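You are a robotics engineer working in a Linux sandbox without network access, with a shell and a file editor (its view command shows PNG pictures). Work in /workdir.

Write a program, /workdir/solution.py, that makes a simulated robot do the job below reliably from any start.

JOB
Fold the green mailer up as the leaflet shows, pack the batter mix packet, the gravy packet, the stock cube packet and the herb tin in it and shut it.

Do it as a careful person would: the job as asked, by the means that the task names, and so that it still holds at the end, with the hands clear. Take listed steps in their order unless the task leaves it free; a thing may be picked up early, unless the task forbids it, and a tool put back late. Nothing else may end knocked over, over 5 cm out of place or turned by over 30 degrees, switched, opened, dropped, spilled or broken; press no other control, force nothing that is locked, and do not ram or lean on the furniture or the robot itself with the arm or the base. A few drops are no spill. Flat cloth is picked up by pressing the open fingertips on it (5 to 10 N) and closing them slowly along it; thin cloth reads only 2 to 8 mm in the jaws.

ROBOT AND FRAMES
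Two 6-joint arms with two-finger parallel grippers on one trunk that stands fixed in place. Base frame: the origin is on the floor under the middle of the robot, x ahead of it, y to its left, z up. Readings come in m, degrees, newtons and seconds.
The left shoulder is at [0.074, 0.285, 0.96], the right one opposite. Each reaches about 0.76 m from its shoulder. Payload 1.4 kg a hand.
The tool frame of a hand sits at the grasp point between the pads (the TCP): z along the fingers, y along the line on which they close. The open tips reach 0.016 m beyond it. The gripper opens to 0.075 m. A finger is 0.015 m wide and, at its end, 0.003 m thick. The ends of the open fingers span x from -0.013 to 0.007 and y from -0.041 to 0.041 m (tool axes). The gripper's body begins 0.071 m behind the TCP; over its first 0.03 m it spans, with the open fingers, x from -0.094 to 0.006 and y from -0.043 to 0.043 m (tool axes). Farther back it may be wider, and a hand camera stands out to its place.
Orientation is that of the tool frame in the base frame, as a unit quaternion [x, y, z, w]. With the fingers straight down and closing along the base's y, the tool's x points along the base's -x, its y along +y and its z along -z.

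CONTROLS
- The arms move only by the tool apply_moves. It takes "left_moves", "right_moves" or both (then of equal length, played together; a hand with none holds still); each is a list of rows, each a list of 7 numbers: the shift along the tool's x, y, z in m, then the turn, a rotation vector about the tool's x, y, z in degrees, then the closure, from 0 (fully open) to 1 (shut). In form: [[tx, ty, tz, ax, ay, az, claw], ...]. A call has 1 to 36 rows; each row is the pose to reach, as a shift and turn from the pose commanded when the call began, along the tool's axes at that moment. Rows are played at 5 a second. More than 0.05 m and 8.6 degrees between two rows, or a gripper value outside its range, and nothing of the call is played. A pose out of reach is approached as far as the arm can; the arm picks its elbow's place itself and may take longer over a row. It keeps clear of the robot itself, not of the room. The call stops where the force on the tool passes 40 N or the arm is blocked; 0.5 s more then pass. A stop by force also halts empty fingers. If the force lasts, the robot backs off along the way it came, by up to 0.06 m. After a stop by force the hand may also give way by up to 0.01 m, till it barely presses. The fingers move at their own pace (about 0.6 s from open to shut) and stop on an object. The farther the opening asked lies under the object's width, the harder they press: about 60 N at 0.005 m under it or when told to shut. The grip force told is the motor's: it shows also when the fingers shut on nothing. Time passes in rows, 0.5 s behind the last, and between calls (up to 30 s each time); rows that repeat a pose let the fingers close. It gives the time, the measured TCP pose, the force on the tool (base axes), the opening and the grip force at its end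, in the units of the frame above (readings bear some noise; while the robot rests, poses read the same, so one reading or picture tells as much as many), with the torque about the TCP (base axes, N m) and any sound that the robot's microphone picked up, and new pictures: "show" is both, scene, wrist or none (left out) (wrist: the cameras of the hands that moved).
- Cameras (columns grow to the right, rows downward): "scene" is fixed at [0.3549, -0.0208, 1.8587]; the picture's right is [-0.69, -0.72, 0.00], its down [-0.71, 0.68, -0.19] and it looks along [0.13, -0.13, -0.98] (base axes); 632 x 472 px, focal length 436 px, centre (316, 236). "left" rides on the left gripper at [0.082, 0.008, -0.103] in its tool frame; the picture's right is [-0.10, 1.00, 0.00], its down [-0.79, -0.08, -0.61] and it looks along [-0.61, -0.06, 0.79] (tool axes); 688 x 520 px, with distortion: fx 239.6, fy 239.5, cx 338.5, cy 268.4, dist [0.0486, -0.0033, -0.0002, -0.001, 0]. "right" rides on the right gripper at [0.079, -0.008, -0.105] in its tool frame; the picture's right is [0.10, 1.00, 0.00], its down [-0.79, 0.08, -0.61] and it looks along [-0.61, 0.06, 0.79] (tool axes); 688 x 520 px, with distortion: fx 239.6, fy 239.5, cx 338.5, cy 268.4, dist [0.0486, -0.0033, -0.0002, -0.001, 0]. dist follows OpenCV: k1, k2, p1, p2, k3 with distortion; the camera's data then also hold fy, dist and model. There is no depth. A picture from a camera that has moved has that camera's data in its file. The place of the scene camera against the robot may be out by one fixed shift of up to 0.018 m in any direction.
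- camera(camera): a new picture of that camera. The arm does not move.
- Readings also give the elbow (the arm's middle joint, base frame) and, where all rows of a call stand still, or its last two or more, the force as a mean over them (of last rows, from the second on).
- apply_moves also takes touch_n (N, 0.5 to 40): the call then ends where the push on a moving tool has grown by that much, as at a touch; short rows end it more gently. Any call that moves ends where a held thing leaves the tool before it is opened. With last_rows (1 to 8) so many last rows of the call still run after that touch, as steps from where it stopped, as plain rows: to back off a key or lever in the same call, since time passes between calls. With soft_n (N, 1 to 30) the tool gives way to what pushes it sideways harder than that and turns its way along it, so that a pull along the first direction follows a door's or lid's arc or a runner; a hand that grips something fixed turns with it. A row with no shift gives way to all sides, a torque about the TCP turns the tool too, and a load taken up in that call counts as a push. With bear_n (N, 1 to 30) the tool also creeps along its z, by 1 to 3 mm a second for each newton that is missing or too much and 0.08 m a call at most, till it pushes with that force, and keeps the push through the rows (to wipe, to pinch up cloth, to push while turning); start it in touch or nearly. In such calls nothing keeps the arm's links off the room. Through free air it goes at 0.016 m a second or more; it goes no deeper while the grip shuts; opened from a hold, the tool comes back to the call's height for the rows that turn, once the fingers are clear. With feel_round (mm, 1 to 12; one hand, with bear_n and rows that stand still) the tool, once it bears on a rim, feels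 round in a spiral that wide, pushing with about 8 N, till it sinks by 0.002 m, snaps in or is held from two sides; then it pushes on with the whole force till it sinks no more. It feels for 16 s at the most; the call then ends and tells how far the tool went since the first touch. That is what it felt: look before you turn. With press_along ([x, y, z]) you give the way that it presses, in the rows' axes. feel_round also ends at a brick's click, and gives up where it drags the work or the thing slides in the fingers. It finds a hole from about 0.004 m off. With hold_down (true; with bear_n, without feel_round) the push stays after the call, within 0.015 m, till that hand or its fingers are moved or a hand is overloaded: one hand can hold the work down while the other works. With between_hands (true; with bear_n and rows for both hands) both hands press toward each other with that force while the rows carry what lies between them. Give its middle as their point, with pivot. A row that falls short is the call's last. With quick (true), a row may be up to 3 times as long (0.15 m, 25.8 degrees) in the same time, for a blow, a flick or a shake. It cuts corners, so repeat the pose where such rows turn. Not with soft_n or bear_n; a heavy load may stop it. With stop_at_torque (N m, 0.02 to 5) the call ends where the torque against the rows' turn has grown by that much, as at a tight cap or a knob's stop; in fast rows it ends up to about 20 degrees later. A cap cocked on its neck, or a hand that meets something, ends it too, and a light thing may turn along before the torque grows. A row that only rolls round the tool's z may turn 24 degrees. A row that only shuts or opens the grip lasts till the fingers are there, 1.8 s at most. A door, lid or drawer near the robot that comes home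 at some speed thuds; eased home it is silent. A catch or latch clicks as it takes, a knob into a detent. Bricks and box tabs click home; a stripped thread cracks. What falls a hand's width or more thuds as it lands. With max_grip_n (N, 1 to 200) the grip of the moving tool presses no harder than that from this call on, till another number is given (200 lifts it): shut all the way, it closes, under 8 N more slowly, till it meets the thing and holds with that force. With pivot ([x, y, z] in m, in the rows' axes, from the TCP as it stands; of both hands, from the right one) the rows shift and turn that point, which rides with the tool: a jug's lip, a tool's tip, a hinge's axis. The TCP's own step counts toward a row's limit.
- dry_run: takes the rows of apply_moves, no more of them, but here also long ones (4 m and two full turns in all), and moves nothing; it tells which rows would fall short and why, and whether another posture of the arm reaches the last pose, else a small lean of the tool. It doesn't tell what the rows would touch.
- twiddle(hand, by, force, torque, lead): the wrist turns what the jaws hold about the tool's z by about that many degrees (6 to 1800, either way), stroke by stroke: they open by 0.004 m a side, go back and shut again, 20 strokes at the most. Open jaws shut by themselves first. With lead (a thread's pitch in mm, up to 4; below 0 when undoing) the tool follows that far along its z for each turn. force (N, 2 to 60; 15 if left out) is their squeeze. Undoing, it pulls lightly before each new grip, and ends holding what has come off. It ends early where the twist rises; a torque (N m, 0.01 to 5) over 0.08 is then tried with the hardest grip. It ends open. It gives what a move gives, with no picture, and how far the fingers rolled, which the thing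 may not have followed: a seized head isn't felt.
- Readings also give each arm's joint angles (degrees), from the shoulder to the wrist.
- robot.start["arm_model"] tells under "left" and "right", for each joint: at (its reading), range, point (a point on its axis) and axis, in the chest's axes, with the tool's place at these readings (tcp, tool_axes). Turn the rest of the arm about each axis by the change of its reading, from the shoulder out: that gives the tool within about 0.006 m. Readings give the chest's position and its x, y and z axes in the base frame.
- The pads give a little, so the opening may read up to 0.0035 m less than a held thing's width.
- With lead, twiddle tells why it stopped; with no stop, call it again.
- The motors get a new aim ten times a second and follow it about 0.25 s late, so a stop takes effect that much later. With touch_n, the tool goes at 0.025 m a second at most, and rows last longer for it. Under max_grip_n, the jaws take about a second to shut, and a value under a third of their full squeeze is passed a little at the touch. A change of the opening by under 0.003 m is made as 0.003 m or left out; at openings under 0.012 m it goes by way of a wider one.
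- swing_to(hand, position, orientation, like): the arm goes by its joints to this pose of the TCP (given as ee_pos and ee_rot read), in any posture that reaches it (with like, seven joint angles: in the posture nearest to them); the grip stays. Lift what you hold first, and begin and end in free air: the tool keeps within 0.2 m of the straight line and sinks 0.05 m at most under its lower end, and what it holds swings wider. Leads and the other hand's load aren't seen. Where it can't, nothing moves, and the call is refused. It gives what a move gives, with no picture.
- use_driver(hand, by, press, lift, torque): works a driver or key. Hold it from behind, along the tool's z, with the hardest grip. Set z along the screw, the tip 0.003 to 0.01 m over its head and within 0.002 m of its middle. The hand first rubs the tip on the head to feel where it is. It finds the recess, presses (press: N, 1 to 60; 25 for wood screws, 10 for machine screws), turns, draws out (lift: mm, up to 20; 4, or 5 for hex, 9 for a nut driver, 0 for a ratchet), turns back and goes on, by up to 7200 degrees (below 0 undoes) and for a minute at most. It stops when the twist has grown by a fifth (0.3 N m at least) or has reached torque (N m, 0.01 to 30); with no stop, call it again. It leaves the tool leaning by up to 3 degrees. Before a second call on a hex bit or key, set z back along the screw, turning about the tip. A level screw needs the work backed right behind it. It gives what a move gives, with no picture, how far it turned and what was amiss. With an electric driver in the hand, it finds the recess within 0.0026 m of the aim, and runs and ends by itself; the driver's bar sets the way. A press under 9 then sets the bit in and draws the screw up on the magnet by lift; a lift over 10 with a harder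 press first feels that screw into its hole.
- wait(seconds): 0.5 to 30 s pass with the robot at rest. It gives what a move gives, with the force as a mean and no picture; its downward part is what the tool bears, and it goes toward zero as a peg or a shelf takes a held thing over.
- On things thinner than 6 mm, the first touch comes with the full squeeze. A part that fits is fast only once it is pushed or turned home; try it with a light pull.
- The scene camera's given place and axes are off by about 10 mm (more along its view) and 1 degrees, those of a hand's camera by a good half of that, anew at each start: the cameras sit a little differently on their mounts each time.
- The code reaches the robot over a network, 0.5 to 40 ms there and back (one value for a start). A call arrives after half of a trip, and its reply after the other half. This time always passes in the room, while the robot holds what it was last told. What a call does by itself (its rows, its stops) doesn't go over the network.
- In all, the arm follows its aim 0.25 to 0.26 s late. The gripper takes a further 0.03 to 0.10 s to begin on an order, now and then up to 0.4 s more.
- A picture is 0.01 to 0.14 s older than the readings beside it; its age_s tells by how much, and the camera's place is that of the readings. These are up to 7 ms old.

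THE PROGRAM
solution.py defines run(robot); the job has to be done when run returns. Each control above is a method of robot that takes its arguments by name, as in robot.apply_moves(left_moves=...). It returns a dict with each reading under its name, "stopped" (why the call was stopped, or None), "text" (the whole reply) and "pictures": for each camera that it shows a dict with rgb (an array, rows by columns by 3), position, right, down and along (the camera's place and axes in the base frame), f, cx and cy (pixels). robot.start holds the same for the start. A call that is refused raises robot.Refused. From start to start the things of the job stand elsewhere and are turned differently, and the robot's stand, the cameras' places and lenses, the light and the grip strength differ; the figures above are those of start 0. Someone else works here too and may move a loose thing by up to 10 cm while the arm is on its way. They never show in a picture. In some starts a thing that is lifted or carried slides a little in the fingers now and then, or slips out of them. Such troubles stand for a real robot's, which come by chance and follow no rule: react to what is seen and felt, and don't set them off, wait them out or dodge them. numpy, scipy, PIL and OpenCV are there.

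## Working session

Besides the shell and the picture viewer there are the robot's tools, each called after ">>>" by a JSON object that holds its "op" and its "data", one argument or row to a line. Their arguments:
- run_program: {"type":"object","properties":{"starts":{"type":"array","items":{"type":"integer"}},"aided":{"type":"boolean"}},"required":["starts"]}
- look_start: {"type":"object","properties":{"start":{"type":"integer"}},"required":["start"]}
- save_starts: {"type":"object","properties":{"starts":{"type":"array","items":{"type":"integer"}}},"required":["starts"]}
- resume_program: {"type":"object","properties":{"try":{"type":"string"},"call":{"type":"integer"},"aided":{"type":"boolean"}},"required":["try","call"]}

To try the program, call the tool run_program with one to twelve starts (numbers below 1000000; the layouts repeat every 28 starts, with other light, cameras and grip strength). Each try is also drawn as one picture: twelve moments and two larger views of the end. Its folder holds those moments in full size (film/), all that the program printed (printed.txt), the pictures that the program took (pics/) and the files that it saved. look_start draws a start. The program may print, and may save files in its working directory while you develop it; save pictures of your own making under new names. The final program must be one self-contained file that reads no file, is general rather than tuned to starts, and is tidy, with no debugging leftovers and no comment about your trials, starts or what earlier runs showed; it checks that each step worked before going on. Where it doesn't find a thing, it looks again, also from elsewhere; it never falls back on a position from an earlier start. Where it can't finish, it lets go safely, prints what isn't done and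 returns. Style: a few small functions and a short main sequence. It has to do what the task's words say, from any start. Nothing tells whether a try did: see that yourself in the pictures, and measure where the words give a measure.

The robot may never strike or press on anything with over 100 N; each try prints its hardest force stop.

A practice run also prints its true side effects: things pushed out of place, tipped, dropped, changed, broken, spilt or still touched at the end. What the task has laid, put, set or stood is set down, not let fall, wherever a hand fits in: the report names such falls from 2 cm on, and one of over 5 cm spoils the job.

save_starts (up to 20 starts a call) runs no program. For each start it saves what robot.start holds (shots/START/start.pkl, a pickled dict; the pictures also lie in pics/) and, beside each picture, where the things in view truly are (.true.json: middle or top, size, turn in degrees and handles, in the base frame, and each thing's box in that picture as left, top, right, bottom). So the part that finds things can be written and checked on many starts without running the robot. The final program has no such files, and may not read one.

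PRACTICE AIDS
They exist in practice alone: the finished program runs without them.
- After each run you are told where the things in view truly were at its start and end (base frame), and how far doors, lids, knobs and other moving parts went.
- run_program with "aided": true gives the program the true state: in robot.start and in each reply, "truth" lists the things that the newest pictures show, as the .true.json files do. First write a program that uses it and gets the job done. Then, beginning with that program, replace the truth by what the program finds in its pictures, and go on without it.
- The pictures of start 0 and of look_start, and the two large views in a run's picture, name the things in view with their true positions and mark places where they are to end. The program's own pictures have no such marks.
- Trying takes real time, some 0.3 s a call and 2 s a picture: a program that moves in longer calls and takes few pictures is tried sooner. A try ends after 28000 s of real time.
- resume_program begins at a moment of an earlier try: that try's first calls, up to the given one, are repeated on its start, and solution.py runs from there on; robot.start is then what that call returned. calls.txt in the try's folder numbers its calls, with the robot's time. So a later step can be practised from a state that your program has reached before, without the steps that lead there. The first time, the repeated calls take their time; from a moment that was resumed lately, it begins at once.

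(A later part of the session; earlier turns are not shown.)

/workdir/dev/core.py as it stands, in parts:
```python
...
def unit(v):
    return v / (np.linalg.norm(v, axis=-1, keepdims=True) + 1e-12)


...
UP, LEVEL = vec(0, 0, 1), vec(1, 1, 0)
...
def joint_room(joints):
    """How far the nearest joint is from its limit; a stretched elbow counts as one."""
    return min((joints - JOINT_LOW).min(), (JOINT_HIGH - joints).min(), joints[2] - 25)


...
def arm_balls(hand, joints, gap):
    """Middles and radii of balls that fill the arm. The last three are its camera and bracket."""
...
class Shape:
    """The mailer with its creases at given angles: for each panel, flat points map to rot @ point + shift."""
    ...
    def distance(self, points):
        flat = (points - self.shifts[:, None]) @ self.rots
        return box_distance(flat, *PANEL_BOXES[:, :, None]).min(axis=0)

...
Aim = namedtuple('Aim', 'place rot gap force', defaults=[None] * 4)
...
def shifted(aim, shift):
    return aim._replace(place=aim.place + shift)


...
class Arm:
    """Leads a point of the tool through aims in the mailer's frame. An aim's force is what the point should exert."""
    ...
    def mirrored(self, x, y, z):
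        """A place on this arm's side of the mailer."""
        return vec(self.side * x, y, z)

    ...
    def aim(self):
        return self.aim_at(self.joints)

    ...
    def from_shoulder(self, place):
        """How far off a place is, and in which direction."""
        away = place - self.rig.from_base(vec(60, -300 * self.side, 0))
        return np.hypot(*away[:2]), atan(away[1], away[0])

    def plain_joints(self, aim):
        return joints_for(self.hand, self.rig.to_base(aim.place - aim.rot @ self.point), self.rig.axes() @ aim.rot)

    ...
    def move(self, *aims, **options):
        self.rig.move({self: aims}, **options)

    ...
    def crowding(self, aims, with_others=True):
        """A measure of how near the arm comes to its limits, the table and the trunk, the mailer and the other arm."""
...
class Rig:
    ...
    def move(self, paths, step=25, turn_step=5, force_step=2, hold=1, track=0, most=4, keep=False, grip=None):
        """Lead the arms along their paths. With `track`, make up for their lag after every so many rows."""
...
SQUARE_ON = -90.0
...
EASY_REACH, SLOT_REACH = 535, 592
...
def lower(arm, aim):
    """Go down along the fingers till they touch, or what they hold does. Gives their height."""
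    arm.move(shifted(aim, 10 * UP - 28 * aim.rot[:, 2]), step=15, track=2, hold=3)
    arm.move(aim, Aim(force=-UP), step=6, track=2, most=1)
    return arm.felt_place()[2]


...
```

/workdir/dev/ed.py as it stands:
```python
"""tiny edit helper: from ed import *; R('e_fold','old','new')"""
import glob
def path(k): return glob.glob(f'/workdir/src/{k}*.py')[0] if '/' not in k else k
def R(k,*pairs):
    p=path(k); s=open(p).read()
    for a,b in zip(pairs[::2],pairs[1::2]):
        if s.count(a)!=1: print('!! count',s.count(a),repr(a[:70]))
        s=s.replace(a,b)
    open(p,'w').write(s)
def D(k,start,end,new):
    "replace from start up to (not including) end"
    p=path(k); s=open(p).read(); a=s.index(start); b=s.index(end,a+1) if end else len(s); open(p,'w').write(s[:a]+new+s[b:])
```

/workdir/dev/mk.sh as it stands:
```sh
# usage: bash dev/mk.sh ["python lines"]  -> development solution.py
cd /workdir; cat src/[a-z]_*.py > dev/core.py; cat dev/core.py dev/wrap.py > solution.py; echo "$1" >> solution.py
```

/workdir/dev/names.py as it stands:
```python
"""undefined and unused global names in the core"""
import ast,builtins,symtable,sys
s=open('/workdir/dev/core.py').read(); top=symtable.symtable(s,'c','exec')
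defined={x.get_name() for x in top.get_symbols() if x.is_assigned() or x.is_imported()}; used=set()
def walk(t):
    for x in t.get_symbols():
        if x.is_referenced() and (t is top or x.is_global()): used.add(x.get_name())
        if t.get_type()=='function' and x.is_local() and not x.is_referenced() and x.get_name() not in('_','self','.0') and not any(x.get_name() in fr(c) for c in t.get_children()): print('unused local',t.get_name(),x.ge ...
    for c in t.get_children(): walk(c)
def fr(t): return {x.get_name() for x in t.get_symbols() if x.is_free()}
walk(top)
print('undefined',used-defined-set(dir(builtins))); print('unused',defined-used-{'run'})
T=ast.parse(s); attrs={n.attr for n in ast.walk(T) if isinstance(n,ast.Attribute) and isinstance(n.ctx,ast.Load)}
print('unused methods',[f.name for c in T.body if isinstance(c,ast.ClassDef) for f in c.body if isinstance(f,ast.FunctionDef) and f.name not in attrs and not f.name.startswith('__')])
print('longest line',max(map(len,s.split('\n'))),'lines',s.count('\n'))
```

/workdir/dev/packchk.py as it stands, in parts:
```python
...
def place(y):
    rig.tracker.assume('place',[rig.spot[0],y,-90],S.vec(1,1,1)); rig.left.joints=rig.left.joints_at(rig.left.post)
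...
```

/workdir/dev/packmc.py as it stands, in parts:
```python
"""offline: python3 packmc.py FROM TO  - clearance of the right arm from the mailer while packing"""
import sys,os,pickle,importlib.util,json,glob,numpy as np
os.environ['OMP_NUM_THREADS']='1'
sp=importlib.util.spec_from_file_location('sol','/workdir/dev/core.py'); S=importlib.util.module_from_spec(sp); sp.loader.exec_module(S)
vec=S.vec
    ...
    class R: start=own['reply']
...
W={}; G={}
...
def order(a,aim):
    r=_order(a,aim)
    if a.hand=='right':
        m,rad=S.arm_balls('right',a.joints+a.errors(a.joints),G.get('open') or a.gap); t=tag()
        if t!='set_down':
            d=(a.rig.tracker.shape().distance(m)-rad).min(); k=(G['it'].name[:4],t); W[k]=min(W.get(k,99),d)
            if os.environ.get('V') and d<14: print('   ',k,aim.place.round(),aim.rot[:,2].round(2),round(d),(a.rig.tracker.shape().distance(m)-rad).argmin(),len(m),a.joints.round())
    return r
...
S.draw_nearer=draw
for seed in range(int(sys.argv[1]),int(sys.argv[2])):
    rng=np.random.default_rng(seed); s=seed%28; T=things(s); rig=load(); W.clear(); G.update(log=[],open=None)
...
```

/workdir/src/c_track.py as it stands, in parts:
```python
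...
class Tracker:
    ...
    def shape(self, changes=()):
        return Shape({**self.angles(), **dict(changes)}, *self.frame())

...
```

```bash
cd /workdir/dev && export OMP_NUM_THREADS=1 && python3 - <<'E'
s=open('packmc.py').read()
s=s.replace("for seed in range(","""_cr=S.Arm.crowding
def cr(a,aims,*k):
    c=_cr(a,aims,*k)
    if os.environ.get('V') and len(aims)>1:
        sh=a.rig.tracker.shape(); ds=[]
        for x in aims:
            m,rad=S.arm_balls('right',a.plain_joints(x),x.gap); ds.append((sh.distance(m)-rad).min())
        G.setdefault('r',[]).append((round(c),len(aims),round(min(ds)),round(min(S.joint_room(a.plain_joints(x)) for x in aims))))
    return c
S.Arm.crowding=cr
_tr=S.Arm.travel
def tr(a,g):
    G['r']=[]; G['w']=99; s0=a.aim().place.round(); q0=a.joints.round(); _tr(a,g)
    if G['w']<12 and os.environ.get('V'): print('  route',s0,q0,'->',g.place.round(),a.joints.round(),G['r'])
S.Arm.travel=tr
for seed in range(""")
s=s.replace("W[k]=min(W.get(k,99),d)","W[k]=min(W.get(k,99),d); G['w']=min(G.get('w',99),d)").replace("os.environ.get('V') and d<14","os.environ.get('V') and d<5")
open('packmc.py','w').write(s)
E
for s in 17 38 1020 1074 1018 1065; do V=1 python3 packmc.py $s $((s+1)); done
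```

```text
    ('batt', 'carry_in') [265. 152.  80.] [ 0.12  0.14 -0.98] 1 36 37 [10. 52. 62. 60. 99. 66.]
    ('batt', 'carry_in') [265. 141.  84.] [ 0.11  0.14 -0.98] 5 36 37 [10. 50. 65. 59. 98. 60.]
  route [265. 209.  61.] [ 10.  66.  40.  68. 104.  98.] -> [190. -10. 110.] [ 28.  22. 104.  49.  80. -60.] [(3956, 14, -3, 19), (625, 15, 5, 24), (1627, 16, 38, -11), (720, 16, 5, 25), (1051, 16, 38, -11), (3557, 16, 11, -11), (2980, 16, 32, -11), (3195, 16, 38, -11)]
17 G y65 S y85 B y65 H y105 {('batt', 'carry_in'): 1}
    ('grav', 'close_in') [240. 183.  89.] [ 0.12  0.17 -0.98] 4 36 37 [ 16.  59.  46.  67. 100.  59.]
  route [212.  28. 170.] [ 31.  17.  97.  51.  94. -28.] -> [174. 183.  68.] [ 23.  68.  34.  74. 102.  87.] [(5022, 10, -18, 8), (3748, 11, -17, 8), (3129, 14, -18, 8), (4708, 13, -9, -11), (590, 14, 4, 8), (4277, 12, -7, -11), (3819, 12, -7, -11), (5372, 15, -9, -12)]
38 G y85 S y145 draw y105 B y125 H y165 draw draw y125 {('grav', 'close_in'): 4}
    ('stoc', 'close_in') [259. 141.  84.] [ 0.15  0.08 -0.98] -9 36 37 [ 24.  57.  52.  71. 101.  79.]
    ('stoc', 'close_in') [242. 141.  80.] [ 0.16  0.08 -0.98] -9 36 37 [ 26.  59.  48.  73. 101.  87.]
    ('stoc', 'close_in') [226. 141.  76.] [ 0.18  0.07 -0.98] -1 36 37 [ 27.  62.  44.  76. 101.  94.]
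  route [289.  35. 170.] [ 31.  17.  97.  51.  94. -28.] -> [194. 141.  68.] [ 31.  71.  28.  85. 102. 110.] [(3403, 12, -18, 2), (2687, 13, -20, 2), (2866, 14, -27, 2), (4500, 14, -11, -11), (1862, 14, -9, 2), (5250, 14, -13, -11), (5462, 14, -11, -11), (5887, 15, -11, -15)]
    ('stoc', 'close_in') [196. 131.  72.] [ 0.18  0.04 -0.98] 0 36 37 [ 31.  66.  36.  81. 101. 104.]
    ('stoc', 'close_in') [198. 121.  76.] [ 0.17  0.04 -0.98] -17 36 37 [ 31.  63.  41.  79. 100.  98.]
    ('stoc', 'close_in') [200. 111.  81.] [ 0.15  0.03 -0.99] -20 36 37 [31. 60. 46. 77. 99. 93.]
    ('stoc', 'close_in') [202. 101.  85.] [ 0.14  0.02 -0.99] -3 36 37 [31. 58. 50. 76. 98. 87.]
  route [194. 141.  68.] [ 31.  71.  28.  85. 102. 110.] -> [217. 137.  67.] [ 26.  60.  50.  69.  71. -85.] [(11456, 17, -22, -11), (3680, 18, -17, 9), (4955, 19, -6, -11), (3860, 19, -20, -11), (8689, 19, -16, -11), (12127, 19, -22, -11), (10672, 19, -20, -11), (9060, 19, -12, -11)]
1020 G y85 S y165 y110 B H y165 {('stoc', 'close_in'): -20}
    ('stoc', 'close_in') [222. 144.  83.] [ 0.13  0.26 -0.96] -3 36 37 [ 30.  53.  59.  59. 104.  66.]
    ('stoc', 'close_in') [221. 160.  77.] [ 0.13  0.26 -0.96] -24 36 37 [ 29.  57.  53.  60. 105.  72.]
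    ('stoc', 'close_in') [221. 176.  72.] [ 0.14  0.27 -0.95] -10 36 37 [ 28.  61.  47.  62. 105.  77.]
  route [220. 206.  69.] [  30.   67.   39.   66.   92. -105.] -> [220. 191.  67.] [ 27.  65.  40.  65. 105.  82.] [(7597, 16, -10, -11), (6266, 17, -27, 14), (4181, 18, -24, -11), (5338, 18, -6, -11), (6175, 18, 0, -11), (9456, 18, -11, -11), (8662, 18, -13, -11), (8869, 18, -14, -11)]
1074 G y145 S y165 draw y110 B y145 H y185 {('stoc', 'close_in'): -24}
    ('herb', 'close_in') [222. 218.  81.] [ 0.27  0.4  -0.87] 3 36 37 [ 20.  56.  56.  50. 114.  48.]
  route [195.  32. 170.] [ 31.  17.  97.  51.  94. -28.] -> [156. 218.  63.] [ 28.  66.  42.  57. 120.  70.] [(6364, 9, -16, 16), (6993, 11, -26, 16), (6716, 15, -23, 16), (6348, 14, -11, -11), (824, 16, 3, 16), (4993, 11, -14, -11), (5006, 13, -12, -11), (6295, 16, -13, -11)]
    ('herb', 'close_in') [184. 218.  71.] [ 0.27  0.39 -0.88] 3 36 37 [ 24.  65.  41.  58. 115.  50.]
    ('herb', 'close_in') [193. 218.  73.] [ 0.25  0.38 -0.89] 0 36 37 [ 23.  65.  40.  59. 113.  44.]
    ('herb', 'close_in') [202. 218.  76.] [ 0.23  0.37 -0.9 ] -3 36 37 [ 22.  65.  40.  60. 111.  37.]
    ('herb', 'close_in') [212. 218.  78.] [ 0.21  0.35 -0.91] 2 36 37 [ 21.  65.  39.  61. 110.  31.]
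  route [156. 218.  63.] [ 28.  66.  42.  57. 120.  70.] -> [181. 229.  67.] [  19.   63.   44.   62.   76. -102.] [(8742, 15, -14, -11), (8817, 17, -24, 15), (8778, 20, -13, -11), (8448, 20, -22, -11), (1543, 17, 0, 3), (10782, 17, -16, -11), (12369, 17, -23, -11), (11124, 17, -21, -11)]
1018 G y65 S B y125 H draw y65 {('herb', 'close_in'): -3}
    ('stoc', 'close_in') [270. 143.  82.] [ 0.16  0.05 -0.99] 3 36 37 [ 11.  55.  55.  69. 100.  67.]
  route [276. 198.  68.] [  10.   67.   35.   77.   78. -104.] -> [268. 185.  68.] [ 11.  68.  34.  77. 103.  85.] [(5708, 16, 27, -11), (461, 17, 6, 8), (1713, 18, 8, -11), (1254, 18, 36, -11), (6682, 18, 41, -11), (6457, 18, 27, -11), (6682, 18, 25, -11), (6682, 18, 25, -11)]
1065 G y65 S B y105 H y65 {('stoc', 'close_in'): 3}
```

```bash
cd /workdir/dev && export OMP_NUM_THREADS=1 && cat > e1.py <<'E'
from ed import *
R('d','''        ways = [[], [aside], [start + 60 * UP, aside], [aside, end + 60 * UP], wide]
''','''        ways = [[], [aside], [start + 60 * UP, aside], [aside, end + 60 * UP], [aside + self.mirrored(130, 80, -20)], wide]
''')
E
python3 e1.py; bash mk.sh "STOP=r'^(?!slide|lift_front|pack).* 4\$'"; for s in 17 38 1020 1074 1018 1065 1046 1011; do V=1 python3 packmc.py $s $((s+1)) | grep -v "^    "; done
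```

```text
17 G y65 S y85 B y65 H y105 
  route [212.  28. 170.] [ 31.  17.  97.  51.  94. -28.] -> [174. 183.  68.] [ 23.  68.  34.  74. 102.  87.] [(5022, 10, -18, 8), (3748, 11, -17, 8), (3129, 14, -18, 8), (4708, 13, -9, -11), (2907, 13, -19, 8), (590, 14, 4, 8), (4277, 12, -7, -11), (3819, 12, -7, -11), (5372, 15, -9, -12)]
38 G y85 S y145 draw y105 B y125 H y165 draw draw y125 {('grav', 'close_in'): 4}
  route [289.  35. 170.] [ 31.  17.  97.  51.  94. -28.] -> [194. 141.  68.] [ 31.  71.  28.  85. 102. 110.] [(3403, 12, -18, 2), (2687, 13, -20, 2), (2866, 14, -27, 2), (4500, 14, -11, -11), (2798, 13, -12, 2), (1862, 14, -9, 2), (5250, 14, -13, -11), (5462, 14, -11, -11), (5887, 15, -11, -15)]
  route [194. 141.  68.] [ 31.  71.  28.  85. 102. 110.] -> [217. 137.  67.] [ 26.  60.  50.  69.  71. -85.] [(11456, 17, -22, -11), (3680, 18, -17, 9), (4955, 19, -6, -11), (3860, 19, -20, -11), (3506, 18, -22, 9), (8689, 19, -16, -11), (12127, 19, -22, -11), (10672, 19, -20, -11), (9060, 19, -12, -11)]
1020 G y85 S y165 y110 B H y165 {('stoc', 'close_in'): -22}
  route [220. 206.  69.] [  30.   67.   39.   66.   92. -105.] -> [220. 191.  67.] [ 27.  65.  40.  65. 105.  82.] [(7597, 16, -10, -11), (6266, 17, -27, 14), (4181, 18, -24, -11), (5338, 18, -6, -11), (1769, 17, -15, 14), (6175, 18, 0, -11), (9456, 18, -11, -11), (8662, 18, -13, -11), (8869, 18, -14, -11)]
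1074 G y145 S y165 draw y110 B y145 H y185 {('stoc', 'close_in'): -15}
  route [195.  32. 170.] [ 31.  17.  97.  51.  94. -28.] -> [156. 218.  63.] [ 28.  66.  42.  57. 120.  70.] [(6364, 9, -16, 16), (6993, 11, -26, 16), (6716, 15, -23, 16), (6348, 14, -11, -11), (3226, 14, -16, 16), (824, 16, 3, 16), (4993, 11, -14, -11), (5006, 13, -12, -11), (6295, 16, -13, -11)]
  route [156. 218.  63.] [ 28.  66.  42.  57. 120.  70.] -> [181. 229.  67.] [  19.   63.   44.   62.   76. -102.] [(8742, 15, -14, -11), (8817, 17, -24, 15), (8778, 20, -13, -11), (8448, 20, -22, -11), (3139, 17, -16, 15), (1543, 17, 0, 3), (10782, 17, -16, -11), (12369, 17, -23, -11), (11124, 17, -21, -11)]
1018 G y65 S B y125 H draw y65 {('herb', 'close_in'): -3}
1065 G y65 S B y105 H y65 
  route [276. 172.  63.] [ 36.  66.  41.  62. 121.  70.] -> [276. 180.  61.] [ 36.  67.  40.  61. 125.  70.] [(327, 14, 8, 14), (1105, 16, 8, -9), (1642, 17, 8, -11), (318, 12, 8, 14), (313, 7, 8, 14), (762, 3, 8, 13), (1298, 5, 8, -2), (3121, 8, 8, -11)]
1046 G y125 S y245 y110 B y85 H y65 {('stoc', 'close_in'): 8, ('stoc', 'pick_up'): 10}
  route [171. 189.  68.] [ 23.  66.  39.  70.  80. -77.] -> [166. 186.  68.] [ 23.  68.  34.  77. 103. 101.] [(12249, 15, -27, -11), (6011, 16, -21, 8), (5813, 18, -21, -11), (7039, 18, -19, -11), (2043, 16, -11, 8), (4885, 17, 12, -11), (13063, 17, -27, -11), (10270, 17, -14, -11), (8116, 17, -8, -11)]
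1011 G S y85 B y65 H {('batt', 'close_in'): -19}
```

```bash
cd /workdir/dev && export OMP_NUM_THREADS=1 && cat > e1.py <<'E'
from ed import *
R('d',''', [aside + self.mirrored(130, 80, -20)], wide]''',''', wide]''')
R('f','''    """The jaws at a place, as near upright as the arm's reach and the room allow; None if it is out of reach."""
    def cost(option):
        tilt, cross, aim = option
        by_mailer = (arm.crowding([aim]) - arm.crowding([aim], False)) * (gap > 0)
        return abs(tilt - 12) + 3 * abs(cross) + (by_mailer + arm.crowding([shifted(aim, 60 * UP)], False)) / 10
''','''    """The jaws at a place, as near upright as the arm's reach and the room allow; None if it is out of reach.

    A wrist rolled far inward is shunned, since on the way there its camera sweeps past the lid.
    """
    def cost(option):
        tilt, cross, aim = option
        by_mailer = (arm.crowding([aim]) - arm.crowding([aim], False)) * (gap > 0)
        inward = max(arm.plain_joints(aim)[5] - 50, 0)
        return abs(tilt - 12) + 3 * abs(cross) + inward + (by_mailer + arm.crowding([shifted(aim, 60 * UP)], False)) / 10
''')
E
python3 e1.py; bash mk.sh "STOP=r'^(?!slide|lift_front|pack).* 4\$'"; for s in 17 38 1020 1074 1018 1065 1046 1011; do V=1 python3 packmc.py $s $((s+1)) | grep -v "^    "; done
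```

```text
17 G y65 S y85 B y65 H 
38 G y85 S y145 draw y105 B y125 H y165 draw draw y125 
1020 G y85 S y165 y205 y110 B H 
1074 G y145 S y165 draw y110 B y145 H y185 
1018 G y65 S B y125 H draw y65 
1065 G y65 S B y105 H y65 
  route [123. 259.  61.] [ 19.  74.  28.  54.  62. -60.] -> [123. -10. 110.] [ 40.  25.  99.  48.  82. -48.] [(6231, 8, -16, 22), (913, 14, 13, 25), (1699, 16, 19, -11), (959, 17, 13, 26), (1834, 21, 26, -11), (7884, 12, -16, -11), (5500, 14, -6, -11), (3802, 17, 10, -11)]
1046 G y125 S y245 y110 B y85 H y65 {('herb', 'carry_in'): 5}
1011 G S y85 B y65 H 
```

```bash
cd /workdir/dev && export OMP_NUM_THREADS=1 && python3 - <<'E'
s=open('packmc.py').read()
s=s.replace("'/workdir/dev/core.py'","os.environ.get('CORE','/workdir/dev/core.py')")
s=s.replace("for seed in range(","""_pu=S.pick_up
def pu(arm,item,top,aim):
    if os.environ.get('J'): G['log'].append(f'<{arm.plain_joints(aim)[5]:.0f} t{np.degrees(np.arccos(-aim.rot[2,2])):.0f}>')
    _pu(arm,item,top,aim)
S.pick_up=pu
for seed in range(""")
open('packmc.py','w').write(s)
E
(J=1 CORE=/workdir/sol_138.py python3 packmc.py 0 28 > /tmp/mc1.txt 2>&1 & J=1 python3 packmc.py 0 28 > /tmp/mc2.txt 2>&1; wait); diff /tmp/mc1.txt /tmp/mc2.txt | grep "^[<>]" | cut -c1-200;  (python3 packmc.py 168 238 > /tmp/mc3.txt 2>&1 & python3 packmc.py 1120 1190 > /tmp/mc4.txt 2>&1; wait); cat /tmp/mc3.txt /tmp/mc4.txt | wc -l; cat /tmp/mc3.txt /tmp/mc4.txt | grep -E "\{|STOP|Error" | cut -c1-220 | head -40
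```

```text
< 3 G y125 <66 t12> S y65 <53 t12> B y185 <61 t12> y110 H y65 <53 t12> 
> 3 G y125 <-114 t12> S y65 <53 t12> B y205 <-115 t4> y110 H y65 <53 t12> 
< 7 G y65 <-72 t16> S y165 <109 t12> y110 B y85 draw y65 <-78 t16> H y105 <-64 t12> 
> 7 G y65 <-72 t16> S y105 <-70 t12> B y85 draw y65 <-79 t20> H y105 <-63 t12> 
< 9 G y65 <-76 t12> S <-84 t12> B <97 t18> H <-80 t12> 
> 9 G y65 <-76 t12> S <-84 t12> B <-96 t29> H <-80 t12> 
< 12 G <-78 t12> S <-84 t13> y110 B y165 <-81 t12> H y205 draw y145 <-79 t13> 
< 13 G y65 <90 t20> S draw <-98 t12> B <-98 t12> H draw <-91 t18> 
> 12 G <-78 t12> S <-84 t13> y110 B y145 <-81 t12> H y205 draw y165 <-79 t13> 
> 13 G y65 <-93 t13> S draw <-98 t12> B <-98 t12> H draw <-91 t18> 
< 17 G y65 <106 t12> S <-79 t12> B <97 t14> H <110 t12> {('batt', 'carry_in'): 7}
< 18 G <114 t12> S y145 <-68 t12> y110 B y65 <-77 t16> H y105 <-59 t12> 
> 17 G y65 <-74 t12> S y85 <-78 t12> B y65 <-83 t14> H <-70 t12> 
> 18 G y125 <-68 t12> S y145 <-68 t12> y110 B y65 <-75 t16> H y125 <-56 t12> 
< 20 G y65 <31 t4> S <10 t4> B y85 <38 t4> H y65 <-5 t4> 
> 20 G y65 <31 t4> S <10 t4> B y105 <38 t4> H y65 <-5 t4> 
< 26 G y65 <76 t12> S <71 t12> B <73 t12> H <69 t12> 
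> 26 G y65 <-104 t12> S <-108 t12> B <-106 t12> H <-110 t12> 
140
203 G y65 S y105 B y65 draw H y105 {('batt', 'draw_nearer'): -1}
231 G y65 S y105 B draw y65 H y105 {('batt', 'draw_nearer'): 9}
1127 G y105 draw y65 S y105 B y65 H y145 {('grav', 'draw_nearer'): 11}
1137 G y65 S B H y105 {('batt', 'carry_in'): 10}
```

```bash
cd /workdir/dev && export OMP_NUM_THREADS=1 && for s in 203 1137; do V=1 python3 packmc.py $s $((s+1)) | cut -c1-200; done
```

```text
    ('batt', 'draw_nearer') [237. 222.  20.] [-0.03  0.82 -0.57] 2 11 37 [ 23.  52. 109. -34. 107. -72.]
    ('batt', 'draw_nearer') [237. 214.  20.] [-0.03  0.82 -0.57] -1 11 37 [ 23.  51. 111. -35. 107. -72.]
    ('batt', 'draw_nearer') [237. 214.  20.] [-0.03  0.82 -0.57] -1 11 37 [ 23.  51. 111. -35. 107. -72.]
    ('batt', 'draw_nearer') [237. 214.  20.] [-0.03  0.82 -0.57] -1 11 37 [ 23.  51. 111. -35. 107. -72.]
    ('batt', 'draw_nearer') [237. 214.  20.] [-0.03  0.82 -0.57] -1 11 37 [ 23.  51. 111. -35. 107. -72.]
    ('batt', 'draw_nearer') [237. 214.  20.] [-0.03  0.82 -0.57] -1 11 37 [ 23.  51. 111. -35. 107. -72.]
    ('batt', 'draw_nearer') [237. 214.  45.] [-0.03  0.82 -0.57] -1 11 37 [ 23.  46. 112. -31. 107. -72.]
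    ('batt', 'draw_nearer') [237. 214.  70.] [-0.03  0.82 -0.57] 1 11 37 [ 23.  42. 112. -27. 107. -72.]
203 G y65 S y105 B y65 draw H y105 {('batt', 'draw_nearer'): -1}
  route [204. 245.  61.] [ 16.  67.  39.  52.  79. -63.] -> [190. -10. 110.] [ 30.  22. 104.  48.  80. -59.] [(2909, 8, -9, 29), (351, 11, 10, 31), (1233, 14, 36, -11), (371, 14, 9, 30), (572, 16, 38,
1137 G y65 S B H y105 {('batt', 'carry_in'): 10}
```

```bash
cd /workdir/dev && export OMP_NUM_THREADS=1 && cat > e1.py <<'E'
from ed import *
R('f','''def room_left(arm, shape, aims):
    """How near to the mailer the arm comes at some aims and above them."""
    balls = [arm_balls(arm.hand, arm.plain_joints(shifted(aim, rise * UP)), aim.gap) for aim in aims for rise in (0, 60)]
''','''def drawn_in(arm, aim):
    """Where fingers that are hooked over an item draw it to."""
    return shifted(aim, min(arm.from_shoulder(aim.place)[0] - EASY_REACH, 90) * unit(-aim.rot[:, 2] * LEVEL))


def room_left(arm, shape, aim):
    """How near to the mailer the arm comes while it takes an item by an aim."""
    stations = [aim, shifted(aim, 60 * UP)] + ([] if aim.gap else [drawn_in(arm, aim)])
    balls = [arm_balls(arm.hand, arm.plain_joints(station), aim.gap) for station in stations]
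''','''min(45, room_left(arm, Shape(angles, spot, SQUARE_ON), aims)))''','''min(45, *(room_left(arm, Shape(angles, spot, SQUARE_ON), aim) for aim in aims)))''',
'''rig.tracker.shape(), [aim]) < 18''','''rig.tracker.shape(), aim) < 18''',
'''    way = min(arm.from_shoulder(aim.place)[0] - EASY_REACH, 90) * unit(aim.rot[:, 2] * [-1, -1, 0])
    lower(arm, aim)
    arm.move(Aim(force=-2.5 * UP), Aim(aim.place + way), step=8, track=3, most=2)''','''    lower(arm, aim)
    arm.move(Aim(force=-2.5 * UP), Aim(drawn_in(arm, aim).place), step=8, track=3, most=2)''')
E
python3 e1.py; bash mk.sh "STOP=r'^(?!slide|lift_front|pack).* 4\$'"; python3 names.py | tail -4; (python3 packmc.py 196 266 > /tmp/mc3.txt 2>&1 & python3 packmc.py 1120 1190 > /tmp/mc4.txt 2>&1; wait); cat /tmp/mc3.txt /tmp/mc4.txt | wc -l; cat /tmp/mc3.txt /tmp/mc4.txt | grep -E "\{|STOP|Error" | cut -c1-220 | head -40; head -28 /tmp/mc3.txt | grep draw
```

```text
undefined set()
unused {'name', 'bound'}
unused methods []
longest line 132 lines 1985
140
1137 G y65 S B H y105 {('batt', 'carry_in'): 10}
203 G y65 S y105 B y85 draw y65 H y105 
206 G y105 S y125 draw B H y205 draw draw y125 
209 G y65 S draw B H draw draw 
```

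>>> {"op": "run_program", "data": {
  "starts": [152,145,171,175,177,178,180,181,157,158,166,160],
  "aided": true
}}

```text
start 152: the program ran to its end; ended at 1454 s after 1042 calls; force stops 0; side effects: none; picture: runs/140_start152/film.png
truly, at the start (base frame, m): green mailer middle [0.46, 0.295, 0.741], turned -121.0 degrees; batter mix packet middle [0.398, -0.112, 0.755], turned 111.0 degrees; green mailer inside top [0.464, 0.292, 0.743], turned -121.0 degrees; gravy packet middle [0.468, -0.089, 0.754], turned 106.0 degrees; stock cube packet middle [0.539, -0.066, 0.753], turned 110.0 degrees; herb tin middle [0.609, -0.043, 0.754], turned 105.0 degrees; green mailer right front ear middle [0.307, 0.229, 0.741], turned to -0.0 degrees (shut 90.0, open 0.0); green mailer right outer wall middle [0.388, 0.174, 0.741], turned to 0.0 degrees (shut 90.0, open 0.0); green mailer right wall top middle [0.369, 0.143, 0.741], turned to 0.0 degrees (shut 90.0, open 0.0); green mailer right inner wall middle [0.351, 0.112, 0.741], turned to 0.0 degrees (shut 90.0, open 0.0); green mailer front wall middle [0.375, 0.345, 0.741], turned to 0.0 degrees (shut 90.0, open 0.0); green mailer right back ear middle [0.475, 0.129, 0.741], turned to 0.0 degrees (shut 90.0, open 0.0); green mailer back wall middle [0.545, 0.244, 0.741], turned to -0.0 degrees (shut 90.0, open 0.0); green mailer left front ear middle [0.446, 0.46, 0.741], turned to -0.0 degrees (shut 90.0, open 0.0); green mailer right lid wing middle [0.568, 0.089, 0.741], turned to 0.0 degrees (shut 90.0, open 0.0); green mailer left outer wall middle [0.533, 0.416, 0.741], turned to 0.0 degrees (shut 90.0, open 0.0)
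truly, at the end (base frame, m): green mailer left wall top middle [0.383, 0.293, 0.807], turned to 81.9 degrees (shut 90.0, open 0.0); green mailer left lid wing middle [0.383, 0.285, 0.78], turned to 89.1 degrees (shut 90.0, open 0.0); green mailer left outer wall middle [0.383, 0.296, 0.774], turned to 89.6 degrees (shut 90.0, open 0.0); green mailer left inner wall middle [0.383, 0.289, 0.775], turned to 97.4 degrees (shut 90.0, open 0.0); green mailer right wall top middle [0.387, 0.083, 0.806], turned to 92.2 degrees (shut 90.0, open 0.0); green mailer right outer wall middle [0.388, 0.079, 0.774], turned to 89.6 degrees (shut 90.0, open 0.0); green mailer right inner wall middle [0.387, 0.086, 0.774], turned to 87.2 degrees (shut 90.0, open 0.0); green mailer right lid wing middle [0.387, 0.092, 0.78], turned to 93.3 degrees (shut 90.0, open 0.0); green mailer lid middle [0.386, 0.188, 0.804], turned to 90.8 degrees (shut 90.0, open 0.0); small steel tray middle [0.501, -0.078, 0.746], turned 108.0 degrees; green mailer front wall middle [0.318, 0.186, 0.774], turned to 89.2 degrees (shut 90.0, open 0.0); green mailer tuck flap middle [0.321, 0.187, 0.773], turned to 88.8 degrees (shut 90.0, open 0.0); green mailer back wall middle [0.451, 0.189, 0.774], turned to 91.2 degrees (shut 90.0, open 0.0)
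truly, parts that move: green mailer right front ear turns from 90 (shut) to 0 (open) degrees: -0 at the start, -53.6 to 160.7 on the way, 89.6 at the end; green mailer right outer wall turns from 90 (shut) to 0 (open) degrees: 0 at the start, 0 to 90.4 on the way, 89.6 at the end; green mailer right wall top turns from 90 (shut) to 0 (open) degrees: 0 at the start, 0 to 98.9 on the way, 92.2 at the end; green mailer right inner wall turns from 90 (shut) to 0 (open) degrees: 0 at the start, 0 to 100.1 on the way, 87.2 at the end; green mailer front wall turns from 90 (shut) to 0 (open) degrees: 0 at the start, -0.1 to 154.8 on the way, 89.2 at the end; green mailer right back ear turns from 90 (shut) to 0 (open) degrees: 0 at the start, -51 to 154.3 on the way, 90 at the end; green mailer back wall turns from 90 (shut) to 0 (open) degrees: -0 at the start, -0 to 154.7 on the way, 91.2 at the end; green mailer left front ear turns from 90 (shut) to 0 (open) degrees: -0 at the start, -57.8 to 159.6 on the way, 89.6 at the end
== #1042 END t=1453 real=2644

start 145: the program ran to its end; ended at 1360 s after 1021 calls; force stops 0; side effects: none; picture: runs/140_start145/film.png
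truly, at the start (base frame, m): green mailer middle [0.449, 0.132, 0.741], turned -125.0 degrees; batter mix packet middle [0.492, -0.162, 0.755], turned -18.0 degrees; green mailer inside top [0.453, 0.13, 0.743], turned -125.0 degrees; gravy packet middle [0.465, -0.231, 0.754], turned -23.0 degrees; stock cube packet middle [0.438, -0.3, 0.753], turned -19.0 degrees; herb tin middle [0.412, -0.369, 0.754], turned -24.0 degrees; green mailer right front ear middle [0.292, 0.077, 0.741], turned to -0.0 degrees (shut 90.0, open 0.0); small steel tray middle [0.453, -0.263, 0.746], turned -21.0 degrees; green mailer right inner wall middle [0.329, -0.043, 0.741], turned to 0.0 degrees (shut 90.0, open 0.0); green mailer right outer wall middle [0.369, 0.016, 0.741], turned to 0.0 degrees (shut 90.0, open 0.0); green mailer right wall top middle [0.349, -0.014, 0.741], turned to 0.0 degrees (shut 90.0, open 0.0); green mailer front wall middle [0.368, 0.188, 0.741], turned to 0.0 degrees (shut 90.0, open 0.0); green mailer right back ear middle [0.453, -0.034, 0.741], turned to 0.0 degrees (shut 90.0, open 0.0); green mailer right lid wing middle [0.543, -0.08, 0.741], turned to 0.0 degrees (shut 90.0, open 0.0); green mailer back wall middle [0.531, 0.076, 0.741], turned to -0.0 degrees (shut 90.0, open 0.0); green mailer left front ear middle [0.445, 0.299, 0.741], turned to -0.0 degrees (shut 90.0, open 0.0)
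truly, at the end (base frame, m): green mailer middle [0.38, 0.166, 0.741], turned -92.0 degrees; green mailer left wall top middle [0.383, 0.271, 0.807], turned to 83.5 degrees (shut 90.0, open 0.0); green mailer left outer wall middle [0.383, 0.274, 0.774], turned to 89.6 degrees (shut 90.0, open 0.0); green mailer left lid wing middle [0.383, 0.263, 0.78], turned to 89.1 degrees (shut 90.0, open 0.0); green mailer left inner wall middle [0.383, 0.267, 0.775], turned to 95.8 degrees (shut 90.0, open 0.0); green mailer right wall top middle [0.377, 0.061, 0.807], turned to 79.2 degrees (shut 90.0, open 0.0); green mailer right outer wall middle [0.377, 0.057, 0.774], turned to 89.7 degrees (shut 90.0, open 0.0); green mailer right inner wall middle [0.377, 0.064, 0.776], turned to 100.0 degrees (shut 90.0, open 0.0); green mailer right lid wing middle [0.377, 0.069, 0.78], turned to 91.5 degrees (shut 90.0, open 0.0); green mailer lid middle [0.38, 0.166, 0.804], turned to 90.9 degrees (shut 90.0, open 0.0); green mailer front wall middle [0.313, 0.168, 0.774], turned to 89.2 degrees (shut 90.0, open 0.0); green mailer tuck flap middle [0.316, 0.167, 0.773], turned to 88.8 degrees (shut 90.0, open 0.0); green mailer back wall middle [0.446, 0.164, 0.774], turned to 91.2 degrees (shut 90.0, open 0.0); small steel tray middle [0.453, -0.263, 0.746], turned -21.0 degrees
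truly, parts that move: green mailer right front ear turns from 90 (shut) to 0 (open) degrees: -0 at the start, -54.7 to 158.6 on the way, 89.6 at the end; green mailer right inner wall turns from 90 (shut) to 0 (open) degrees: 0 at the start, -0.1 to 100.8 on the way, 100 at the end; green mailer right outer wall turns from 90 (shut) to 0 (open) degrees: 0 at the start, 0 to 90.4 on the way, 89.7 at the end; green mailer right wall top turns from 90 (shut) to 0 (open) degrees: 0 at the start, -0.1 to 85.5 on the way, 79.2 at the end; green mailer front wall turns from 90 (shut) to 0 (open) degrees: 0 at the start, 0 to 155.2 on the way, 89.2 at the end; green mailer right back ear turns from 90 (shut) to 0 (open) degrees: 0 at the start, -58.1 to 155.7 on the way, 90 at the end; green mailer right lid wing turns from 90 (shut) to 0 (open) degrees: 0 at the start, 0 to 159.6 on the way, 91.5 at the end; green mailer back wall turns from 90 (shut) to 0 (open) degrees: -0 at the start, -0 to 156.9 on the way, 91.2 at the end
== #1021 END t=1360 real=2490

start 171: the program ran to its end; ended at 1353 s after 975 calls; force stops 0; side effects: none; picture: runs/140_start171/film.png
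truly, at the start (base frame, m): green mailer middle [0.414, 0.246, 0.741], turned -85.0 degrees; batter mix packet middle [0.499, -0.104, 0.755], turned -40.0 degrees; green mailer inside top [0.418, 0.246, 0.743], turned -85.0 degrees; gravy packet middle [0.448, -0.158, 0.754], turned -45.0 degrees; stock cube packet middle [0.398, -0.212, 0.753], turned -41.0 degrees; herb tin middle [0.347, -0.266, 0.754], turned -46.0 degrees; small steel tray middle [0.425, -0.183, 0.746], turned -43.0 degrees; green mailer right front ear middle [0.328, 0.103, 0.741], turned to -0.0 degrees (shut 90.0, open 0.0); green mailer right inner wall middle [0.433, 0.035, 0.741], turned to 0.0 degrees (shut 90.0, open 0.0); green mailer front wall middle [0.315, 0.237, 0.741], turned to 0.0 degrees (shut 90.0, open 0.0); green mailer right outer wall middle [0.426, 0.106, 0.741], turned to 0.0 degrees (shut 90.0, open 0.0); green mailer right wall top middle [0.43, 0.07, 0.741], turned to 0.0 degrees (shut 90.0, open 0.0); green mailer right back ear middle [0.523, 0.121, 0.741], turned to 0.0 degrees (shut 90.0, open 0.0); green mailer left front ear middle [0.304, 0.372, 0.741], turned to -0.0 degrees (shut 90.0, open 0.0); green mailer back wall middle [0.512, 0.255, 0.741], turned to -0.0 degrees (shut 90.0, open 0.0); green mailer left outer wall middle [0.401, 0.387, 0.741], turned to 0.0 degrees (shut 90.0, open 0.0)
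truly, at the end (base frame, m): green mailer left wall top middle [0.384, 0.297, 0.807], turned to 83.2 degrees (shut 90.0, open 0.0); green mailer left outer wall middle [0.384, 0.3, 0.774], turned to 89.6 degrees (shut 90.0, open 0.0); green mailer left lid wing middle [0.384, 0.289, 0.78], turned to 89.1 degrees (shut 90.0, open 0.0); green mailer left inner wall middle [0.384, 0.293, 0.775], turned to 96.1 degrees (shut 90.0, open 0.0); green mailer right wall top middle [0.393, 0.087, 0.807], turned to 82.4 degrees (shut 90.0, open 0.0); green mailer right outer wall middle [0.393, 0.084, 0.774], turned to 89.6 degrees (shut 90.0, open 0.0); green mailer right inner wall middle [0.393, 0.091, 0.775], turned to 96.9 degrees (shut 90.0, open 0.0); green mailer right lid wing middle [0.393, 0.095, 0.78], turned to 90.4 degrees (shut 90.0, open 0.0); green mailer lid middle [0.389, 0.192, 0.804], turned to 90.9 degrees (shut 90.0, open 0.0); small steel tray middle [0.425, -0.183, 0.746], turned -43.0 degrees; green mailer front wall middle [0.322, 0.189, 0.774], turned to 89.2 degrees (shut 90.0, open 0.0); green mailer tuck flap middle [0.325, 0.189, 0.773], turned to 88.8 degrees (shut 90.0, open 0.0); green mailer back wall middle [0.454, 0.195, 0.774], turned to 91.2 degrees (shut 90.0, open 0.0)
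truly, parts that move: green mailer right front ear turns from 90 (shut) to 0 (open) degrees: -0 at the start, -56.7 to 157.5 on the way, 89.6 at the end; green mailer right inner wall turns from 90 (shut) to 0 (open) degrees: 0 at the start, -0.2 to 104.8 on the way, 96.9 at the end; green mailer front wall turns from 90 (shut) to 0 (open) degrees: 0 at the start, 0 to 155.3 on the way, 89.2 at the end; green mailer right outer wall turns from 90 (shut) to 0 (open) degrees: 0 at the start, 0 to 90.4 on the way, 89.6 at the end; green mailer right wall top turns from 90 (shut) to 0 (open) degrees: 0 at the start, -0.3 to 99.7 on the way, 82.4 at the end; green mailer right back ear turns from 90 (shut) to 0 (open) degrees: 0 at the start, -36.4 to 153.8 on the way, 90 at the end; green mailer left front ear turns from 90 (shut) to 0 (open) degrees: -0 at the start, -59.4 to 155 on the way, 89.6 at the end; green mailer back wall turns from 90 (shut) to 0 (open) degrees: -0 at the start, -0 to 150.6 on the way, 91.2 at the end
== #975 END t=1353 real=2618

start 175: the program ran to its end; ended at 1411 s after 1020 calls; force stops 0; side effects: none; picture: runs/140_start175/film.png
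truly, at the start (base frame, m): green mailer middle [0.451, 0.272, 0.741], turned -142.0 degrees; batter mix packet middle [0.659, -0.172, 0.755], turned -89.0 degrees; green mailer inside top [0.453, 0.269, 0.743], turned -142.0 degrees; gravy packet middle [0.585, -0.17, 0.754], turned -94.0 degrees; stock cube packet middle [0.511, -0.167, 0.753], turned -90.0 degrees; herb tin middle [0.437, -0.164, 0.754], turned -95.0 degrees; green mailer right outer wall middle [0.339, 0.185, 0.741], turned to 0.0 degrees (shut 90.0, open 0.0); green mailer right wall top middle [0.311, 0.163, 0.741], turned to 0.0 degrees (shut 90.0, open 0.0); green mailer right back ear middle [0.404, 0.112, 0.741], turned to 0.0 degrees (shut 90.0, open 0.0); green mailer right inner wall middle [0.283, 0.141, 0.741], turned to 0.0 degrees (shut 90.0, open 0.0); green mailer right front ear middle [0.284, 0.266, 0.741], turned to -0.0 degrees (shut 90.0, open 0.0); green mailer back wall middle [0.512, 0.194, 0.741], turned to -0.0 degrees (shut 90.0, open 0.0); green mailer right lid wing middle [0.477, 0.042, 0.741], turned to 0.0 degrees (shut 90.0, open 0.0); green mailer front wall middle [0.39, 0.35, 0.741], turned to 0.0 degrees (shut 90.0, open 0.0); green mailer lid middle [0.572, 0.117, 0.741], turned to 0.0 degrees (shut 90.0, open 0.0); green mailer left outer wall middle [0.562, 0.359, 0.741], turned to 0.0 degrees (shut 90.0, open 0.0)
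truly, at the end (base frame, m): green mailer left wall top middle [0.368, 0.292, 0.807], turned to 82.2 degrees (shut 90.0, open 0.0); green mailer left lid wing middle [0.369, 0.284, 0.78], turned to 89.1 degrees (shut 90.0, open 0.0); green mailer left outer wall middle [0.368, 0.295, 0.774], turned to 89.6 degrees (shut 90.0, open 0.0); green mailer left inner wall middle [0.369, 0.288, 0.775], turned to 97.1 degrees (shut 90.0, open 0.0); green mailer right wall top middle [0.378, 0.082, 0.807], turned to 83.0 degrees (shut 90.0, open 0.0); green mailer right outer wall middle [0.378, 0.078, 0.774], turned to 89.6 degrees (shut 90.0, open 0.0); green mailer right lid wing middle [0.377, 0.089, 0.78], turned to 89.1 degrees (shut 90.0, open 0.0); green mailer right inner wall middle [0.378, 0.085, 0.775], turned to 96.3 degrees (shut 90.0, open 0.0); green mailer lid middle [0.373, 0.187, 0.804], turned to 90.9 degrees (shut 90.0, open 0.0); green mailer front wall middle [0.306, 0.184, 0.774], turned to 89.2 degrees (shut 90.0, open 0.0); green mailer tuck flap middle [0.309, 0.184, 0.773], turned to 88.8 degrees (shut 90.0, open 0.0); green mailer back wall middle [0.439, 0.19, 0.774], turned to 91.2 degrees (shut 90.0, open 0.0); small steel tray middle [0.55, -0.169, 0.746], turned -92.0 degrees
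truly, parts that move: green mailer right outer wall turns from 90 (shut) to 0 (open) degrees: 0 at the start, 0 to 90.4 on the way, 89.6 at the end; green mailer right wall top turns from 90 (shut) to 0 (open) degrees: 0 at the start, -1.3 to 98.5 on the way, 83 at the end; green mailer right back ear turns from 90 (shut) to 0 (open) degrees: 0 at the start, -41.1 to 153.2 on the way, 90 at the end; green mailer right inner wall turns from 90 (shut) to 0 (open) degrees: 0 at the start, -1.1 to 99.9 on the way, 96.3 at the end; green mailer right front ear turns from 90 (shut) to 0 (open) degrees: -0 at the start, -50.1 to 157.2 on the way, 89.6 at the end; green mailer back wall turns from 90 (shut) to 0 (open) degrees: -0 at the start, -0 to 151.9 on the way, 91.2 at the end; green mailer right lid wing turns from 90 (shut) to 0 (open) degrees: 0 at the start, 0 to 151 on the way, 89.1 at the end; green mailer front wall turns from 90 (shut) to 0 (open) degrees: 0 at the start, 0 to 152.7 on the way, 89.2 at the end
== #1020 END t=1411 real=2612

start 177: the program ran to its end; ended at 1373 s after 1010 calls; force stops 0; side effects: none; picture: runs/140_start177/film.png
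truly, at the start (base frame, m): green mailer middle [0.304, 0.133, 0.741], turned -74.0 degrees; batter mix packet middle [0.22, -0.234, 0.755], turned 101.0 degrees; green mailer inside top [0.307, 0.134, 0.743], turned -74.0 degrees; gravy packet middle [0.293, -0.224, 0.754], turned 96.0 degrees; stock cube packet middle [0.366, -0.213, 0.753], turned 100.0 degrees; herb tin middle [0.44, -0.202, 0.754], turned 95.0 degrees; small steel tray middle [0.327, -0.219, 0.746], turned 98.0 degrees; green mailer front wall middle [0.209, 0.105, 0.741], turned to 0.0 degrees (shut 90.0, open 0.0); green mailer right front ear middle [0.248, -0.024, 0.741], turned to -0.0 degrees (shut 90.0, open 0.0); green mailer right outer wall middle [0.343, -0.003, 0.741], turned to 0.0 degrees (shut 90.0, open 0.0); green mailer right wall top middle [0.353, -0.037, 0.741], turned to 0.0 degrees (shut 90.0, open 0.0); green mailer right inner wall middle [0.363, -0.071, 0.741], turned to 0.0 degrees (shut 90.0, open 0.0); green mailer back wall middle [0.399, 0.161, 0.741], turned to -0.0 degrees (shut 90.0, open 0.0); green mailer right back ear middle [0.435, 0.031, 0.741], turned to 0.0 degrees (shut 90.0, open 0.0); green mailer left front ear middle [0.172, 0.234, 0.741], turned to -0.0 degrees (shut 90.0, open 0.0); green mailer left outer wall middle [0.264, 0.268, 0.741], turned to 0.0 degrees (shut 90.0, open 0.0)
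truly, at the end (base frame, m): green mailer left wall top middle [0.379, 0.297, 0.807], turned to 81.0 degrees (shut 90.0, open 0.0); green mailer left outer wall middle [0.378, 0.301, 0.774], turned to 89.6 degrees (shut 90.0, open 0.0); green mailer left lid wing middle [0.379, 0.29, 0.78], turned to 89.1 degrees (shut 90.0, open 0.0); green mailer left inner wall middle [0.379, 0.294, 0.776], turned to 98.3 degrees (shut 90.0, open 0.0); green mailer right wall top middle [0.388, 0.087, 0.807], turned to 84.5 degrees (shut 90.0, open 0.0); green mailer right outer wall middle [0.388, 0.084, 0.774], turned to 89.6 degrees (shut 90.0, open 0.0); green mailer right inner wall middle [0.388, 0.091, 0.775], turned to 94.8 degrees (shut 90.0, open 0.0); green mailer right lid wing middle [0.387, 0.096, 0.78], turned to 91.7 degrees (shut 90.0, open 0.0); green mailer lid middle [0.384, 0.192, 0.804], turned to 90.9 degrees (shut 90.0, open 0.0); small steel tray middle [0.329, -0.211, 0.746], turned 97.0 degrees; green mailer front wall middle [0.316, 0.189, 0.774], turned to 89.2 degrees (shut 90.0, open 0.0); green mailer tuck flap middle [0.319, 0.189, 0.773], turned to 88.8 degrees (shut 90.0, open 0.0); green mailer back wall middle [0.449, 0.195, 0.774], turned to 91.2 degrees (shut 90.0, open 0.0)
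truly, parts that move: green mailer front wall turns from 90 (shut) to 0 (open) degrees: 0 at the start, 0 to 147.1 on the way, 89.2 at the end; green mailer right front ear turns from 90 (shut) to 0 (open) degrees: -0 at the start, -27.9 to 157.3 on the way, 89.6 at the end; green mailer right outer wall turns from 90 (shut) to 0 (open) degrees: 0 at the start, 0 to 90.4 on the way, 89.6 at the end; green mailer right wall top turns from 90 (shut) to 0 (open) degrees: 0 at the start, 0 to 94.4 on the way, 84.5 at the end; green mailer right inner wall turns from 90 (shut) to 0 (open) degrees: 0 at the start, 0 to 100.6 on the way, 94.8 at the end; green mailer back wall turns from 90 (shut) to 0 (open) degrees: -0 at the start, -0.1 to 148.5 on the way, 91.2 at the end; green mailer right back ear turns from 90 (shut) to 0 (open) degrees: 0 at the start, -28.8 to 154.8 on the way, 90 at the end; green mailer left front ear turns from 90 (shut) to 0 (open) degrees: -0 at the start, -27.9 to 151.5 on the way, 89.6 at the end
Stopped in pack_item: out of reach, approached as far as the arm can: row 1 (row 1: the arm would meet the robot's body; short by 0.005 m and 1.0 degrees)
Stopped in pack_item: out of reach, approached as far as the arm can: row 1 (row 1: the arm would meet the robot's body; short by 0.003 m and 0.0 degrees)
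Stopped in pack_item: out of reach, approached as far as the arm can: row 1 (row 1: the arm would meet the robot's body; short by 0.005 m and 0.0 degrees)
Stopped in pack_item: the jaws missed the herb tin
== #1010 END t=1373 real=2562

start 178: the program ran to its end; ended at 1528 s after 1089 calls; force stops 0; side effects: none; picture: runs/140_start178/film.png
truly, at the start (base frame, m): green mailer middle [0.368, 0.188, 0.741], turned -89.0 degrees; batter mix packet middle [0.471, -0.13, 0.755], turned 116.0 degrees; green mailer inside top [0.372, 0.188, 0.743], turned -89.0 degrees; gravy packet middle [0.539, -0.101, 0.754], turned 111.0 degrees; stock cube packet middle [0.608, -0.073, 0.753], turned 115.0 degrees; herb tin middle [0.676, -0.045, 0.754], turned 110.0 degrees; green mailer front wall middle [0.269, 0.186, 0.741], turned to 0.0 degrees (shut 90.0, open 0.0); green mailer back wall middle [0.467, 0.19, 0.741], turned to -0.0 degrees (shut 90.0, open 0.0); green mailer right outer wall middle [0.371, 0.047, 0.741], turned to 0.0 degrees (shut 90.0, open 0.0); green mailer right front ear middle [0.273, 0.051, 0.741], turned to -0.0 degrees (shut 90.0, open 0.0); green mailer left outer wall middle [0.365, 0.329, 0.741], turned to 0.0 degrees (shut 90.0, open 0.0); green mailer right wall top middle [0.371, 0.011, 0.741], turned to 0.0 degrees (shut 90.0, open 0.0); green mailer right back ear middle [0.468, 0.055, 0.741], turned to 0.0 degrees (shut 90.0, open 0.0); green mailer left front ear middle [0.268, 0.321, 0.741], turned to -0.0 degrees (shut 90.0, open 0.0); green mailer left back ear middle [0.463, 0.325, 0.741], turned to 0.0 degrees (shut 90.0, open 0.0); green mailer left wall top middle [0.365, 0.365, 0.741],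 turned to 0.0 degrees (shut 90.0, open 0.0)
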